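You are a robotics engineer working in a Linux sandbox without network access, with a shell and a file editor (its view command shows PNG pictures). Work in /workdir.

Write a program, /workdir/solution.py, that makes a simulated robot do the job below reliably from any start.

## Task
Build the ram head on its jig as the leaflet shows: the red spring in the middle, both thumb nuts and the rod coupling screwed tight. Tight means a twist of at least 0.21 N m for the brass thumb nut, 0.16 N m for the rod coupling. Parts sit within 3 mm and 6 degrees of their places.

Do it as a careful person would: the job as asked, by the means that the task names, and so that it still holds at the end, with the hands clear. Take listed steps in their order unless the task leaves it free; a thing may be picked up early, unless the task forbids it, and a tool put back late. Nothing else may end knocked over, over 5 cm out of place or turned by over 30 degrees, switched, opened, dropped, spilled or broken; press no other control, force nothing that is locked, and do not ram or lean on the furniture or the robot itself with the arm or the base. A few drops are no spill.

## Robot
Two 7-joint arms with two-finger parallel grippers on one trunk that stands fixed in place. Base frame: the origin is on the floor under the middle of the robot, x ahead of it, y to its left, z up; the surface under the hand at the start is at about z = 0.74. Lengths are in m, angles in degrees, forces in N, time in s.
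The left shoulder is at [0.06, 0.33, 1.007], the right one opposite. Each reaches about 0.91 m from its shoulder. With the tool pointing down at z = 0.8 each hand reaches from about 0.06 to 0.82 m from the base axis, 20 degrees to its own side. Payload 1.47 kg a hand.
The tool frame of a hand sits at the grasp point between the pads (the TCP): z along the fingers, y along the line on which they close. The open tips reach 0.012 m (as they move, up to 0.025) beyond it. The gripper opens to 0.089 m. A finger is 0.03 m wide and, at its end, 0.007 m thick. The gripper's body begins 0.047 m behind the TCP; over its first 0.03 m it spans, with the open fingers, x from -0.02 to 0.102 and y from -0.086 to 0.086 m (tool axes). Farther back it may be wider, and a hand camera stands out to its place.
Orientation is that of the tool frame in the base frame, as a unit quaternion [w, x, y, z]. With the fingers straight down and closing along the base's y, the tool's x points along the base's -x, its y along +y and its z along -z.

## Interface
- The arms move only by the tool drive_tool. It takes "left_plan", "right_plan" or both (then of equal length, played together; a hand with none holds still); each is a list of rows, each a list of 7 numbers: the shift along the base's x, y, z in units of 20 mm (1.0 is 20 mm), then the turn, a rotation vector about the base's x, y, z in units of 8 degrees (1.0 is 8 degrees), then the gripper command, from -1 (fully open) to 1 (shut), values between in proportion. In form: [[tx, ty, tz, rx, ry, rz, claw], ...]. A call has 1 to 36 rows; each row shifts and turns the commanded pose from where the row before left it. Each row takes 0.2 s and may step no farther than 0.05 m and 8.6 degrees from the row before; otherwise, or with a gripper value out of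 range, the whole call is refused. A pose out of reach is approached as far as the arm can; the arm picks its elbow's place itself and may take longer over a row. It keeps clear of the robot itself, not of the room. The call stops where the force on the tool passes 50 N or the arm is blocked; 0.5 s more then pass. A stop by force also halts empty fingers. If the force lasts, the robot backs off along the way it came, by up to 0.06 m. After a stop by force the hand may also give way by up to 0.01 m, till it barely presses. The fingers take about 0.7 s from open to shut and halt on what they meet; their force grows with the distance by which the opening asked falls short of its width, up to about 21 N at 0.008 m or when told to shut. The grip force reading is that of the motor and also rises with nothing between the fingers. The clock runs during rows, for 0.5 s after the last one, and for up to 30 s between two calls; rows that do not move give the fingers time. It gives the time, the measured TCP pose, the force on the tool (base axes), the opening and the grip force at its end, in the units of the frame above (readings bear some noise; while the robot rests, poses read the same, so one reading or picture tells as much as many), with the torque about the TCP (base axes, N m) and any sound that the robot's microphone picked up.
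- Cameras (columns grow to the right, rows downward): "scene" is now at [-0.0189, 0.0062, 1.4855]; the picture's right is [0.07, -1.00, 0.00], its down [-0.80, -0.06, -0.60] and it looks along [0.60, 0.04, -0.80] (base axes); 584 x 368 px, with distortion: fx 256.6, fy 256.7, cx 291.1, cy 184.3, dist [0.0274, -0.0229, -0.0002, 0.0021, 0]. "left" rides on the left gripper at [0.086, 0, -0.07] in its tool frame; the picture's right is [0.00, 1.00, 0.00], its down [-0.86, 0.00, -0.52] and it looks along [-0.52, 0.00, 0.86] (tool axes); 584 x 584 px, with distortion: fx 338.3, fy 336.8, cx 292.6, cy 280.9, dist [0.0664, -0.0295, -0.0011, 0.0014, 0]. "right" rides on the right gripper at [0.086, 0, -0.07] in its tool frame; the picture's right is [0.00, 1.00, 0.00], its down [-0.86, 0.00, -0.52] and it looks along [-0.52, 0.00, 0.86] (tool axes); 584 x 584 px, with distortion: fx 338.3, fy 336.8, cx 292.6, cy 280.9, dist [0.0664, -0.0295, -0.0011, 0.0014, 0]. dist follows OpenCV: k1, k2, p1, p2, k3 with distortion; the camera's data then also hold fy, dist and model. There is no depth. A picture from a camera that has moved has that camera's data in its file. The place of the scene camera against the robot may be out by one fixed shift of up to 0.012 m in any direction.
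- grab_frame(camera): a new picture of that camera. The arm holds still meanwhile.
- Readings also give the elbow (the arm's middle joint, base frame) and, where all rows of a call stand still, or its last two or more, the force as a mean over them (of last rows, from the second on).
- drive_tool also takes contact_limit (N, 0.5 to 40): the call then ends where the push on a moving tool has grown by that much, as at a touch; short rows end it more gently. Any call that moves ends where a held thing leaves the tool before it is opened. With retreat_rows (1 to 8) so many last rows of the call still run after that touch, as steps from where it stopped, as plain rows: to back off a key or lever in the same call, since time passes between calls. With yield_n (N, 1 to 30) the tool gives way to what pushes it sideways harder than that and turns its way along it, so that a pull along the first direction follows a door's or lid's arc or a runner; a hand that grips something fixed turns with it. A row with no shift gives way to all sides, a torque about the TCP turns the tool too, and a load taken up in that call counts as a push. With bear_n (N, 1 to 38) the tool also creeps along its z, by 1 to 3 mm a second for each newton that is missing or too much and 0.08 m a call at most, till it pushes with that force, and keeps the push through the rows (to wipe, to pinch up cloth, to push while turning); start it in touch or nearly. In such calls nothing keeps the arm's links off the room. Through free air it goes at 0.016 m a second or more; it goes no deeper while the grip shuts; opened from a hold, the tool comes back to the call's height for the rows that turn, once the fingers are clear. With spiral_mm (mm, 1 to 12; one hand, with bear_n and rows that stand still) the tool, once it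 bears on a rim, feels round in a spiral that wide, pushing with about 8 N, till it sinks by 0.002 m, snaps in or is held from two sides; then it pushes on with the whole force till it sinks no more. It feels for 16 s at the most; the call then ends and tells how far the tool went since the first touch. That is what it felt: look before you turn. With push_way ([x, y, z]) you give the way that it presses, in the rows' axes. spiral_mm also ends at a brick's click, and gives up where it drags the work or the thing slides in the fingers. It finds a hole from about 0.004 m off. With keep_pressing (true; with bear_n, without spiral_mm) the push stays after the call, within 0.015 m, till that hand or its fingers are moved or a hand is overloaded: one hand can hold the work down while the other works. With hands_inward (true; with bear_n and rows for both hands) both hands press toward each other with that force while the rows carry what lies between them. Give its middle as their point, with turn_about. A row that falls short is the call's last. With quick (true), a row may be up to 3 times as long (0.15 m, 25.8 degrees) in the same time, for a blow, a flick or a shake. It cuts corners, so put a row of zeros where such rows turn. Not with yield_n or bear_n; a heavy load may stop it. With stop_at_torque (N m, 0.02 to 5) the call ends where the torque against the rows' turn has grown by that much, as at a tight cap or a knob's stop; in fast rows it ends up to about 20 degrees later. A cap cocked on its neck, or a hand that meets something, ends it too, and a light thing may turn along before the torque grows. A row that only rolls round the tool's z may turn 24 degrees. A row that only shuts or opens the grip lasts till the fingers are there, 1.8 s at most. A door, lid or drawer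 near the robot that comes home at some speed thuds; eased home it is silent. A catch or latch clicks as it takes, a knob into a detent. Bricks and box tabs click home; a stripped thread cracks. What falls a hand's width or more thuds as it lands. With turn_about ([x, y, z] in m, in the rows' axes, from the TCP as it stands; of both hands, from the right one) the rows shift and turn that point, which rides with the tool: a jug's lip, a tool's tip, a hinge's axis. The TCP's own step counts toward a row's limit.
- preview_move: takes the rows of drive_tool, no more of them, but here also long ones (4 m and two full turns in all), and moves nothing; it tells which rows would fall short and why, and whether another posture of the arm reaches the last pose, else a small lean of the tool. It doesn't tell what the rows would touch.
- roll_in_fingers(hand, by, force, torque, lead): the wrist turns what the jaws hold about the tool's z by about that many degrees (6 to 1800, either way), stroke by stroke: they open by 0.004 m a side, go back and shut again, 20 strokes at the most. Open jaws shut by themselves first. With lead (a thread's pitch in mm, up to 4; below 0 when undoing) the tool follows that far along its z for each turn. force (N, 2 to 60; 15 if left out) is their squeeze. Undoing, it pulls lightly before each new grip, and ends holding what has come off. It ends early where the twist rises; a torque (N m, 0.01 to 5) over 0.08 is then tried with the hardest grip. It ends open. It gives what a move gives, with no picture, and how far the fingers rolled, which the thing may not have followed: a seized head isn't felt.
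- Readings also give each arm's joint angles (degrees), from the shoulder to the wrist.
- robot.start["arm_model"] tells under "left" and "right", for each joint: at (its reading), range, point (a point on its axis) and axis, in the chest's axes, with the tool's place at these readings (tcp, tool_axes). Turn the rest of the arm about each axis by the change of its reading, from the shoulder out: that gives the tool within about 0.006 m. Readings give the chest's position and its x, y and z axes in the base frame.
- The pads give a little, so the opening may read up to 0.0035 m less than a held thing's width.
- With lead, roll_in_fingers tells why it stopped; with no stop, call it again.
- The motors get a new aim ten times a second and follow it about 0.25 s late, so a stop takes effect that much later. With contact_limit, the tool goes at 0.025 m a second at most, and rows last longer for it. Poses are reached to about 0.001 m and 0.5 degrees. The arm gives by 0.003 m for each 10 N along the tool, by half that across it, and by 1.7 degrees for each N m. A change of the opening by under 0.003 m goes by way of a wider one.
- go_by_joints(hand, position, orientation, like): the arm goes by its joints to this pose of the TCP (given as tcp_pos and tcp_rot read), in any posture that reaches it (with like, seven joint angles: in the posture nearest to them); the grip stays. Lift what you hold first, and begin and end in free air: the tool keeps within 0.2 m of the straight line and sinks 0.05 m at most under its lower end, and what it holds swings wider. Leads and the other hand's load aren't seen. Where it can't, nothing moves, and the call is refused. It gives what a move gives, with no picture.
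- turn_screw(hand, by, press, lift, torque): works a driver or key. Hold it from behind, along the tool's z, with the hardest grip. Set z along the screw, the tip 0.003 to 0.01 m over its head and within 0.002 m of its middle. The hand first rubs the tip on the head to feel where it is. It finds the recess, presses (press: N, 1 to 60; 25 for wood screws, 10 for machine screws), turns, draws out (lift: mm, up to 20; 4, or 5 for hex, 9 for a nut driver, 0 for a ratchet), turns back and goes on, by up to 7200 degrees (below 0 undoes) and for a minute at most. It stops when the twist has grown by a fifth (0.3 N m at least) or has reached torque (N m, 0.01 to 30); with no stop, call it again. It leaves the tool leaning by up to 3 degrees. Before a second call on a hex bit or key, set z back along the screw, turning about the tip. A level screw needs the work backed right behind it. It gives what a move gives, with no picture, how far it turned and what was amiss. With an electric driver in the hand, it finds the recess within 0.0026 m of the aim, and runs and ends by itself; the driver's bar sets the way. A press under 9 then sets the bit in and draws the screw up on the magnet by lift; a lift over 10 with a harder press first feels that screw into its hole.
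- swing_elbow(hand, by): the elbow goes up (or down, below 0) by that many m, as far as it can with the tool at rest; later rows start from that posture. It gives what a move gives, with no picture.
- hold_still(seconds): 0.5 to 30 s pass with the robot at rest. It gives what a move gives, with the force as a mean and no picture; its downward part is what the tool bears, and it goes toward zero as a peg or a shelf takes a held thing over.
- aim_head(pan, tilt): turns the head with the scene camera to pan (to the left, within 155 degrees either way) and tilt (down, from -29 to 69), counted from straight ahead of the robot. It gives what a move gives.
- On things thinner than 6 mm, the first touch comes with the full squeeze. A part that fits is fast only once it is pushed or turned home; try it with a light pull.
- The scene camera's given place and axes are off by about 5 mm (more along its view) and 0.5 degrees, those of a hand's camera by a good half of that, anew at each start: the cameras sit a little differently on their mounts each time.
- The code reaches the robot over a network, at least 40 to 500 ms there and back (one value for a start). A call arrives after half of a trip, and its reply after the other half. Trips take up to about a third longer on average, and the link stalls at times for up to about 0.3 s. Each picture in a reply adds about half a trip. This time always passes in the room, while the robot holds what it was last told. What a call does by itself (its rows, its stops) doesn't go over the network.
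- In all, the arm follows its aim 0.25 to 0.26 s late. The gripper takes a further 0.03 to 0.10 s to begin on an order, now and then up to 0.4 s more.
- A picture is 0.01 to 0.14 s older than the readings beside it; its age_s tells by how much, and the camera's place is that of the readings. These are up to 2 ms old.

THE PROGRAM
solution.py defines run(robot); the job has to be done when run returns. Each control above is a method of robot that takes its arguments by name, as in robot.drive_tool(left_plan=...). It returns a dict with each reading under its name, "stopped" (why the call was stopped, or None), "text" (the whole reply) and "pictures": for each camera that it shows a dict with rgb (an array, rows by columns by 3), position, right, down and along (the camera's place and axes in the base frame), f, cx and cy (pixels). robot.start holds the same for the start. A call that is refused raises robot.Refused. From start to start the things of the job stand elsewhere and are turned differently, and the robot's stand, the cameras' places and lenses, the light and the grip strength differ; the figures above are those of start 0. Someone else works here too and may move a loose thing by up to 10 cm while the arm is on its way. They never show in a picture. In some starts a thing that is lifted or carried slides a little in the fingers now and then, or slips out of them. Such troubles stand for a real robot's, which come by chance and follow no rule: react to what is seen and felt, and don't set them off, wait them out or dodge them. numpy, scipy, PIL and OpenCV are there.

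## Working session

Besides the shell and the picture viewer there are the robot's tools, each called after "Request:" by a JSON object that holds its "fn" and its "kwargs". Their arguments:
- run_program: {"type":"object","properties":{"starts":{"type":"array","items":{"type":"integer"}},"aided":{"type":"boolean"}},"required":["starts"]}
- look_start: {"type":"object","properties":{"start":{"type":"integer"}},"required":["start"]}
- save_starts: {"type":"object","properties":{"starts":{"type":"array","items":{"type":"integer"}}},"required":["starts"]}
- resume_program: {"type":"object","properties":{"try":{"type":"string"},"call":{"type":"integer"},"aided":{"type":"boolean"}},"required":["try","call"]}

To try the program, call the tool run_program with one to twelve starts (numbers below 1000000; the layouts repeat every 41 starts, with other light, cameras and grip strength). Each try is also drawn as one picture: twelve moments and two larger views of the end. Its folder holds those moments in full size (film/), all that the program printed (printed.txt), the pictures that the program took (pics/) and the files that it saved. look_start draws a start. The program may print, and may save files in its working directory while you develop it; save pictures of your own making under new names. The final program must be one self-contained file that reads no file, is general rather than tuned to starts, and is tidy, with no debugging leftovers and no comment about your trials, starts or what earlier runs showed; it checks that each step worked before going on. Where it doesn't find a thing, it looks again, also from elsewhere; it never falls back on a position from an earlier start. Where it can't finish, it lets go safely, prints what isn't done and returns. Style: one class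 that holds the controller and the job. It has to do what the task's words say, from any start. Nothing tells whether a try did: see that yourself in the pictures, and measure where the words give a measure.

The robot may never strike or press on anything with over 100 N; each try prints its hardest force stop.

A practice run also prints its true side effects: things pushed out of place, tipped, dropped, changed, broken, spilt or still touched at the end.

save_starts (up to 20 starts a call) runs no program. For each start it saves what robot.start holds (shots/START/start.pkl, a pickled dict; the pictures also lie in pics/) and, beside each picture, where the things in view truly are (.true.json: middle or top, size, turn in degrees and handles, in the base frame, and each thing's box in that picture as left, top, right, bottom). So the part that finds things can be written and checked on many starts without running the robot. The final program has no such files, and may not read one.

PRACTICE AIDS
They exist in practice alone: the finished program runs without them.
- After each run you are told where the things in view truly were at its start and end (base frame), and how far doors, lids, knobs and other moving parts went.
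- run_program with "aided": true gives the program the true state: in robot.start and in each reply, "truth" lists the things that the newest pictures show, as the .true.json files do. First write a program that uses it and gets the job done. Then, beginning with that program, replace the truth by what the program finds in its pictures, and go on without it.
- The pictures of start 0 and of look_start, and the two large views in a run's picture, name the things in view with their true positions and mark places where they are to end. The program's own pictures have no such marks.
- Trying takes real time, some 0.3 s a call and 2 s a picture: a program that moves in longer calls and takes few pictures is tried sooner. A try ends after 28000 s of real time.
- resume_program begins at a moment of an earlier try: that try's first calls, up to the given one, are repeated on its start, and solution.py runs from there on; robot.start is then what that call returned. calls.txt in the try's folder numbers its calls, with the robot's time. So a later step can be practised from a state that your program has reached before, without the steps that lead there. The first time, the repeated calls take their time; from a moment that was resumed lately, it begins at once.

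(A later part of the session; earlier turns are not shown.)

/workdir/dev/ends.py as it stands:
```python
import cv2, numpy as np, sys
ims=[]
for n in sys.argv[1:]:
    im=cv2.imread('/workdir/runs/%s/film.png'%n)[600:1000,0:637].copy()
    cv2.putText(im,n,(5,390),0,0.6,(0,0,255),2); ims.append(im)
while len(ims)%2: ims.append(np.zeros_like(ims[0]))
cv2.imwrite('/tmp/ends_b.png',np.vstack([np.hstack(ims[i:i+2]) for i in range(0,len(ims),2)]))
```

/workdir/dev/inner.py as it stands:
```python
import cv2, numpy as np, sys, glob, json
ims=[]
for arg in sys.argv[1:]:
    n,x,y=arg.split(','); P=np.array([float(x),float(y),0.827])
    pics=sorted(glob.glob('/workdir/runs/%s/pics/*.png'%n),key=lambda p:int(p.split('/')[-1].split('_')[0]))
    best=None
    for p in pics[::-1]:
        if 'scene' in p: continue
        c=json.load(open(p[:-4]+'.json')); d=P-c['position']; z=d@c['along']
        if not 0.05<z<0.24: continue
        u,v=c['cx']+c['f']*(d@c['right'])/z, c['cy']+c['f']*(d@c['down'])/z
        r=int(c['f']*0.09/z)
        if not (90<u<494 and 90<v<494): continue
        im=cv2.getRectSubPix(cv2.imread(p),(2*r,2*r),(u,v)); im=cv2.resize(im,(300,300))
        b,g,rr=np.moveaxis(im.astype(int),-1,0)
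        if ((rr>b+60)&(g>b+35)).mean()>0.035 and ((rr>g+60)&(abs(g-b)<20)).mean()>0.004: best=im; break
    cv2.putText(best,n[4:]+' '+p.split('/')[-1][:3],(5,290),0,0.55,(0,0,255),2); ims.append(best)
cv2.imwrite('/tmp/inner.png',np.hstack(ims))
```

View /tmp/inner.png

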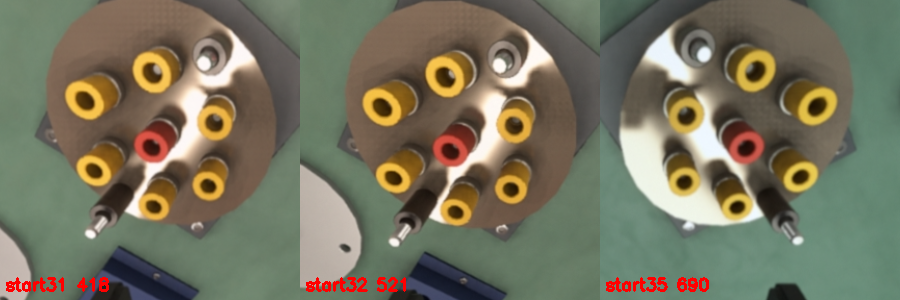

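Request:
{"fn": "run_program", "kwargs": {"starts": [36,37,38,39,40]}}

```text
start 36: the program ran to its end; ended at 1358 s after 576 calls; force stops 0; side effects: none; picture: runs/025_start36/film.png
truly, at the start (base frame, m): ram punch middle [0.358, 0.134, 0.77], turned -12.0 degrees; red spring middle [0.562, -0.457, 0.752], turned 4.0 degrees; ram punch middle [0.64, 0.351, 0.77], turned 29.0 degrees; yellow spring middle [0.439, -0.371, 0.752], turned -100.0 degrees; ram punch middle [0.489, -0.028, 0.77], turned 92.0 degrees; yellow spring middle [0.574, -0.204, 0.752], turned -104.0 degrees; ram punch middle [0.748, 0.013, 0.77], turned 148.0 degrees; yellow spring middle [0.472, -0.15, 0.752], turned -70.0 degrees; ram punch middle [0.38, 0.233, 0.77], turned -48.0 degrees; yellow spring middle [0.649, -0.259, 0.752], turned -16.0 degrees; ram punch middle [0.548, 0.125, 0.774], turned -73.0 degrees; yellow spring middle [0.591, -0.251, 0.752], turned -126.0 degrees; ram punch middle [0.386, 0.029, 0.77], turned -105.0 degrees; yellow spring middle [0.538, -0.309, 0.752], turned -84.0 degrees; ram back plate middle [0.721, 0.16, 0.76], turned 92.0 degrees; spacer sleeve middle [0.703, -0.146, 0.758], turned 64.0 degrees
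truly, at the end (base frame, m): ram back plate middle [0.611, -0.029, 0.848], turned 90.0 degrees; brass thumb nut middle [0.61, -0.092, 0.842], turned -142.0 degrees; brass thumb nut middle [0.61, 0.032, 0.842], turned -99.0 degrees; rod coupling middle [0.611, -0.029, 0.874], turned -90.0 degrees
Setback: the part slipped out of the fingers
The ram head is built.

start 37: the program ran to its end; ended at 1254 s after 500 calls; force stops 0; side effects: none; picture: runs/025_start37/film.png
truly, at the start (base frame, m): ram punch middle [0.373, 0.348, 0.77], turned 173.0 degrees; red spring middle [0.593, -0.383, 0.752], turned -59.0 degrees; ram punch middle [0.477, 0.22, 0.77], turned 17.0 degrees; yellow spring middle [0.514, -0.335, 0.752], turned -15.0 degrees; ram punch middle [0.446, 0.391, 0.77], turned -124.0 degrees; yellow spring middle [0.481, -0.103, 0.752], turned -102.0 degrees; ram punch middle [0.741, 0.08, 0.77], turned 142.0 degrees; yellow spring middle [0.59, -0.207, 0.752], turned -107.0 degrees; ram punch middle [0.52, 0.136, 0.77], turned 157.0 degrees; yellow spring middle [0.557, -0.142, 0.752], turned -120.0 degrees; ram punch middle [0.701, 0.22, 0.77], turned 25.0 degrees; yellow spring middle [0.519, -0.102, 0.752], turned -86.0 degrees; ram punch middle [0.6, 0.202, 0.77], turned 37.0 degrees; yellow spring middle [0.456, -0.191, 0.752], turned -122.0 degrees; ram back plate middle [0.714, 0.333, 0.76], turned -85.0 degrees; spacer sleeve middle [0.601, -0.13, 0.758], turned 17.0 degrees
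truly, at the end (base frame, m): ram back plate middle [0.61, 0.021, 0.848], turned -90.0 degrees; brass thumb nut middle [0.61, 0.082, 0.842], turned -80.0 degrees; brass thumb nut middle [0.61, -0.042, 0.843], turned -167.0 degrees; rod coupling middle [0.61, 0.021, 0.874], turned 24.0 degrees
The ram head is built.

start 38: the program ran to its end; ended at 1612 s after 649 calls; force stops 0; side effects: none; picture: runs/025_start38/film.png
truly, at the start (base frame, m): ram punch middle [0.61, 0.041, 0.75], turned -179.0 degrees; red spring middle [0.485, -0.493, 0.752], turned 8.0 degrees; ram punch middle [0.441, -0.108, 0.77], turned -69.0 degrees; yellow spring middle [0.624, -0.457, 0.752], turned -163.0 degrees; ram punch middle [0.63, 0.309, 0.77], turned 20.0 degrees; yellow spring middle [0.665, -0.286, 0.752], turned -92.0 degrees; ram punch middle [0.504, -0.052, 0.77], turned 171.0 degrees; yellow spring middle [0.555, -0.175, 0.752], turned -70.0 degrees; ram punch middle [0.556, 0.319, 0.77], turned 165.0 degrees; yellow spring middle [0.617, -0.329, 0.752], turned -107.0 degrees; ram punch middle [0.821, 0.041, 0.77], turned -57.0 degrees; yellow spring middle [0.55, -0.222, 0.752], turned -87.0 degrees; ram punch middle [0.543, 0.033, 0.77], turned -58.0 degrees; yellow spring middle [0.52, -0.275, 0.752], turned -60.0 degrees; ram back plate middle [0.768, 0.236, 0.76], turned 110.0 degrees; spacer sleeve middle [0.478, -0.21, 0.758], turned -136.0 degrees
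truly, at the end (base frame, m): ram back plate middle [0.66, -0.079, 0.848], turned 90.0 degrees; brass thumb nut middle [0.66, -0.142, 0.843], turned -83.0 degrees; brass thumb nut middle [0.66, -0.018, 0.843], turned -75.0 degrees; rod coupling middle [0.66, -0.079, 0.874], turned -12.0 degrees
Setback: the fingers did not shut on the yellow spring
The ram head is built.

start 39: the program ran to its end; ended at 1478 s after 625 calls; force stops 0; side effects: none; picture: runs/025_start39/film.png
truly, at the start (base frame, m): ram punch middle [0.482, 0.09, 0.77], turned -35.0 degrees; red spring middle [0.526, -0.462, 0.752], turned -58.0 degrees; ram punch middle [0.752, 0.029, 0.77], turned -141.0 degrees; yellow spring middle [0.404, -0.312, 0.752], turned -127.0 degrees; ram punch middle [0.5, -0.034, 0.77], turned -90.0 degrees; yellow spring middle [0.484, -0.174, 0.752], turned -103.0 degrees; ram punch middle [0.455, -0.073, 0.77], turned -97.0 degrees; yellow spring middle [0.697, -0.249, 0.752], turned -120.0 degrees; ram punch middle [0.593, 0.339, 0.77], turned -5.0 degrees; yellow spring middle [0.59, -0.322, 0.752], turned -84.0 degrees; ram punch middle [0.618, 0.051, 0.77], turned -42.0 degrees; yellow spring middle [0.574, -0.215, 0.752], turned -52.0 degrees; ram punch middle [0.312, 0.172, 0.77], turned 24.0 degrees; yellow spring middle [0.621, -0.365, 0.752], turned -114.0 degrees; ram back plate middle [0.701, 0.186, 0.76], turned -82.0 degrees; spacer sleeve middle [0.626, -0.312, 0.758], turned -175.0 degrees
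truly, at the end (base frame, m): ram back plate middle [0.61, -0.079, 0.848], turned -90.0 degrees; brass thumb nut middle [0.61, -0.142, 0.843], turned -159.0 degrees; brass thumb nut middle [0.61, -0.018, 0.842], turned -5.0 degrees; rod coupling middle [0.61, -0.079, 0.874], turned -105.0 degrees
Setback: the part slipped out of the fingers
Setback: the fingers did not shut on the thumb nut
The ram head is built.

start 40: the program ran to its end; ended at 1270 s after 495 calls; force stops 0; side effects: none; picture: runs/025_start40/film.png
truly, at the start (base frame, m): ram punch middle [0.497, -0.146, 0.77], turned 139.0 degrees; red spring middle [0.451, -0.376, 0.752], turned -65.0 degrees; ram punch middle [0.442, 0.039, 0.77], turned -127.0 degrees; yellow spring middle [0.568, -0.455, 0.752], turned -57.0 degrees; ram punch middle [0.779, -0.097, 0.77], turned -112.0 degrees; yellow spring middle [0.551, -0.214, 0.752], turned -97.0 degrees; ram punch middle [0.399, -0.081, 0.77], turned -95.0 degrees; yellow spring middle [0.459, -0.303, 0.752], turned -123.0 degrees; ram punch middle [0.47, 0.108, 0.77], turned 156.0 degrees; yellow spring middle [0.605, -0.24, 0.752], turned -84.0 degrees; ram punch middle [0.434, 0.216, 0.77], turned 7.0 degrees; yellow spring middle [0.452, -0.169, 0.752], turned -75.0 degrees; ram punch middle [0.732, 0.279, 0.77], turned -155.0 degrees; yellow spring middle [0.45, -0.212, 0.752], turned -94.0 degrees; ram back plate middle [0.704, 0.133, 0.76], turned -175.0 degrees; spacer sleeve middle [0.711, -0.311, 0.758], turned 180.0 degrees
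truly, at the end (base frame, m): ram back plate middle [0.611, -0.08, 0.848], turned 90.0 degrees; spacer sleeve middle [0.611, -0.142, 0.81], turned 169.0 degrees; brass thumb nut middle [0.61, -0.018, 0.842], turned -49.0 degrees; brass thumb nut middle [0.61, -0.142, 0.842], turned -112.0 degrees; rod coupling middle [0.611, -0.08, 0.874], turned -90.0 degrees
The ram head is built.
```

```bash
cd /workdir/dev; python3 ends.py 025_start{36,37,38,39,40}; python3 inner.py 025_start36,0.61,-0.03 025_start37,0.61,0.02 025_start38,0.66,-0.08 025_start39,0.61,-0.08 025_start40,0.61,-0.08; md5sum ../solution.py clean.py; cat ../runs/02[45]_start*/printed.txt | sort | uniq -c
```

```text
32b04e4bf46b2d5985a144b2e37b5cf5  ../solution.py
32b04e4bf46b2d5985a144b2e37b5cf5  clean.py
      1 Setback: the fingers did not shut on the thumb nut
      2 Setback: the fingers did not shut on the yellow spring
      1 Setback: the part slid down to a thinner section
     10 Setback: the part slipped out of the fingers
      1 Setback: the thumb nut is not where it was seen
     10 The ram head is built.
```

View /tmp/ends_b.png

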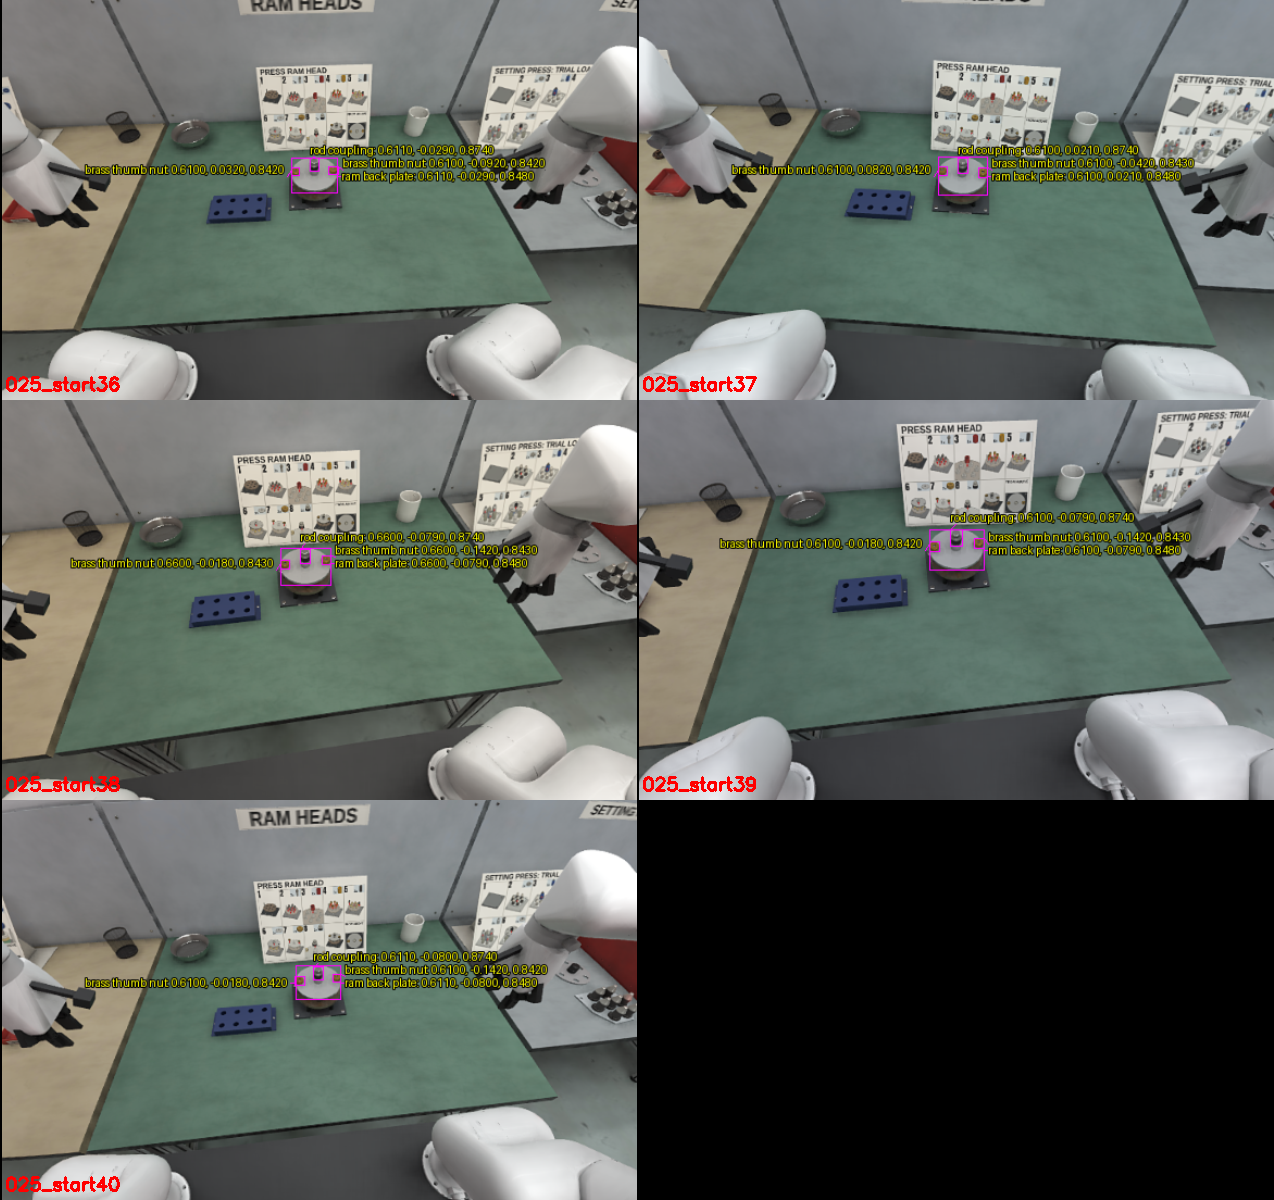

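View /tmp/inner.png

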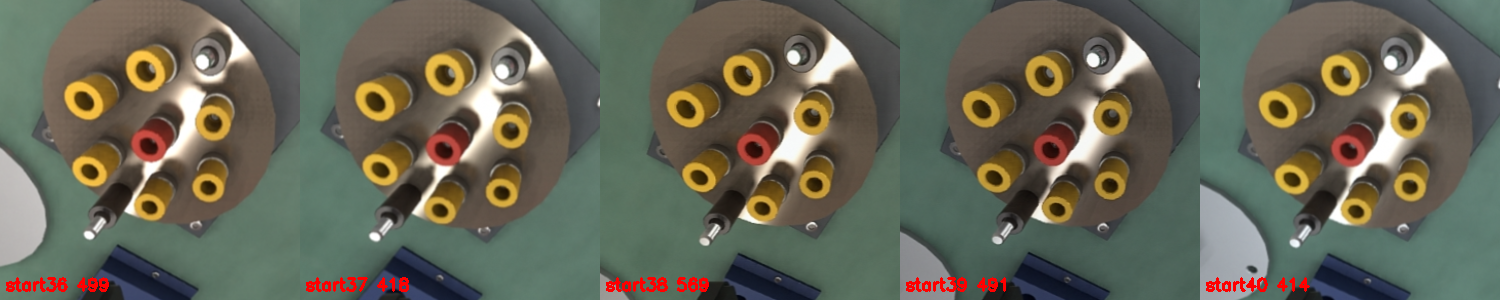

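```bash
pkill -f '[m]on\.sh'; cd /workdir; cmp solution.py runs/025_start40/solution.py && cmp solution.py runs/024_start31/solution.py && echo "solution.py is the file that was tried"
```

```text
solution.py is the file that was tried
```

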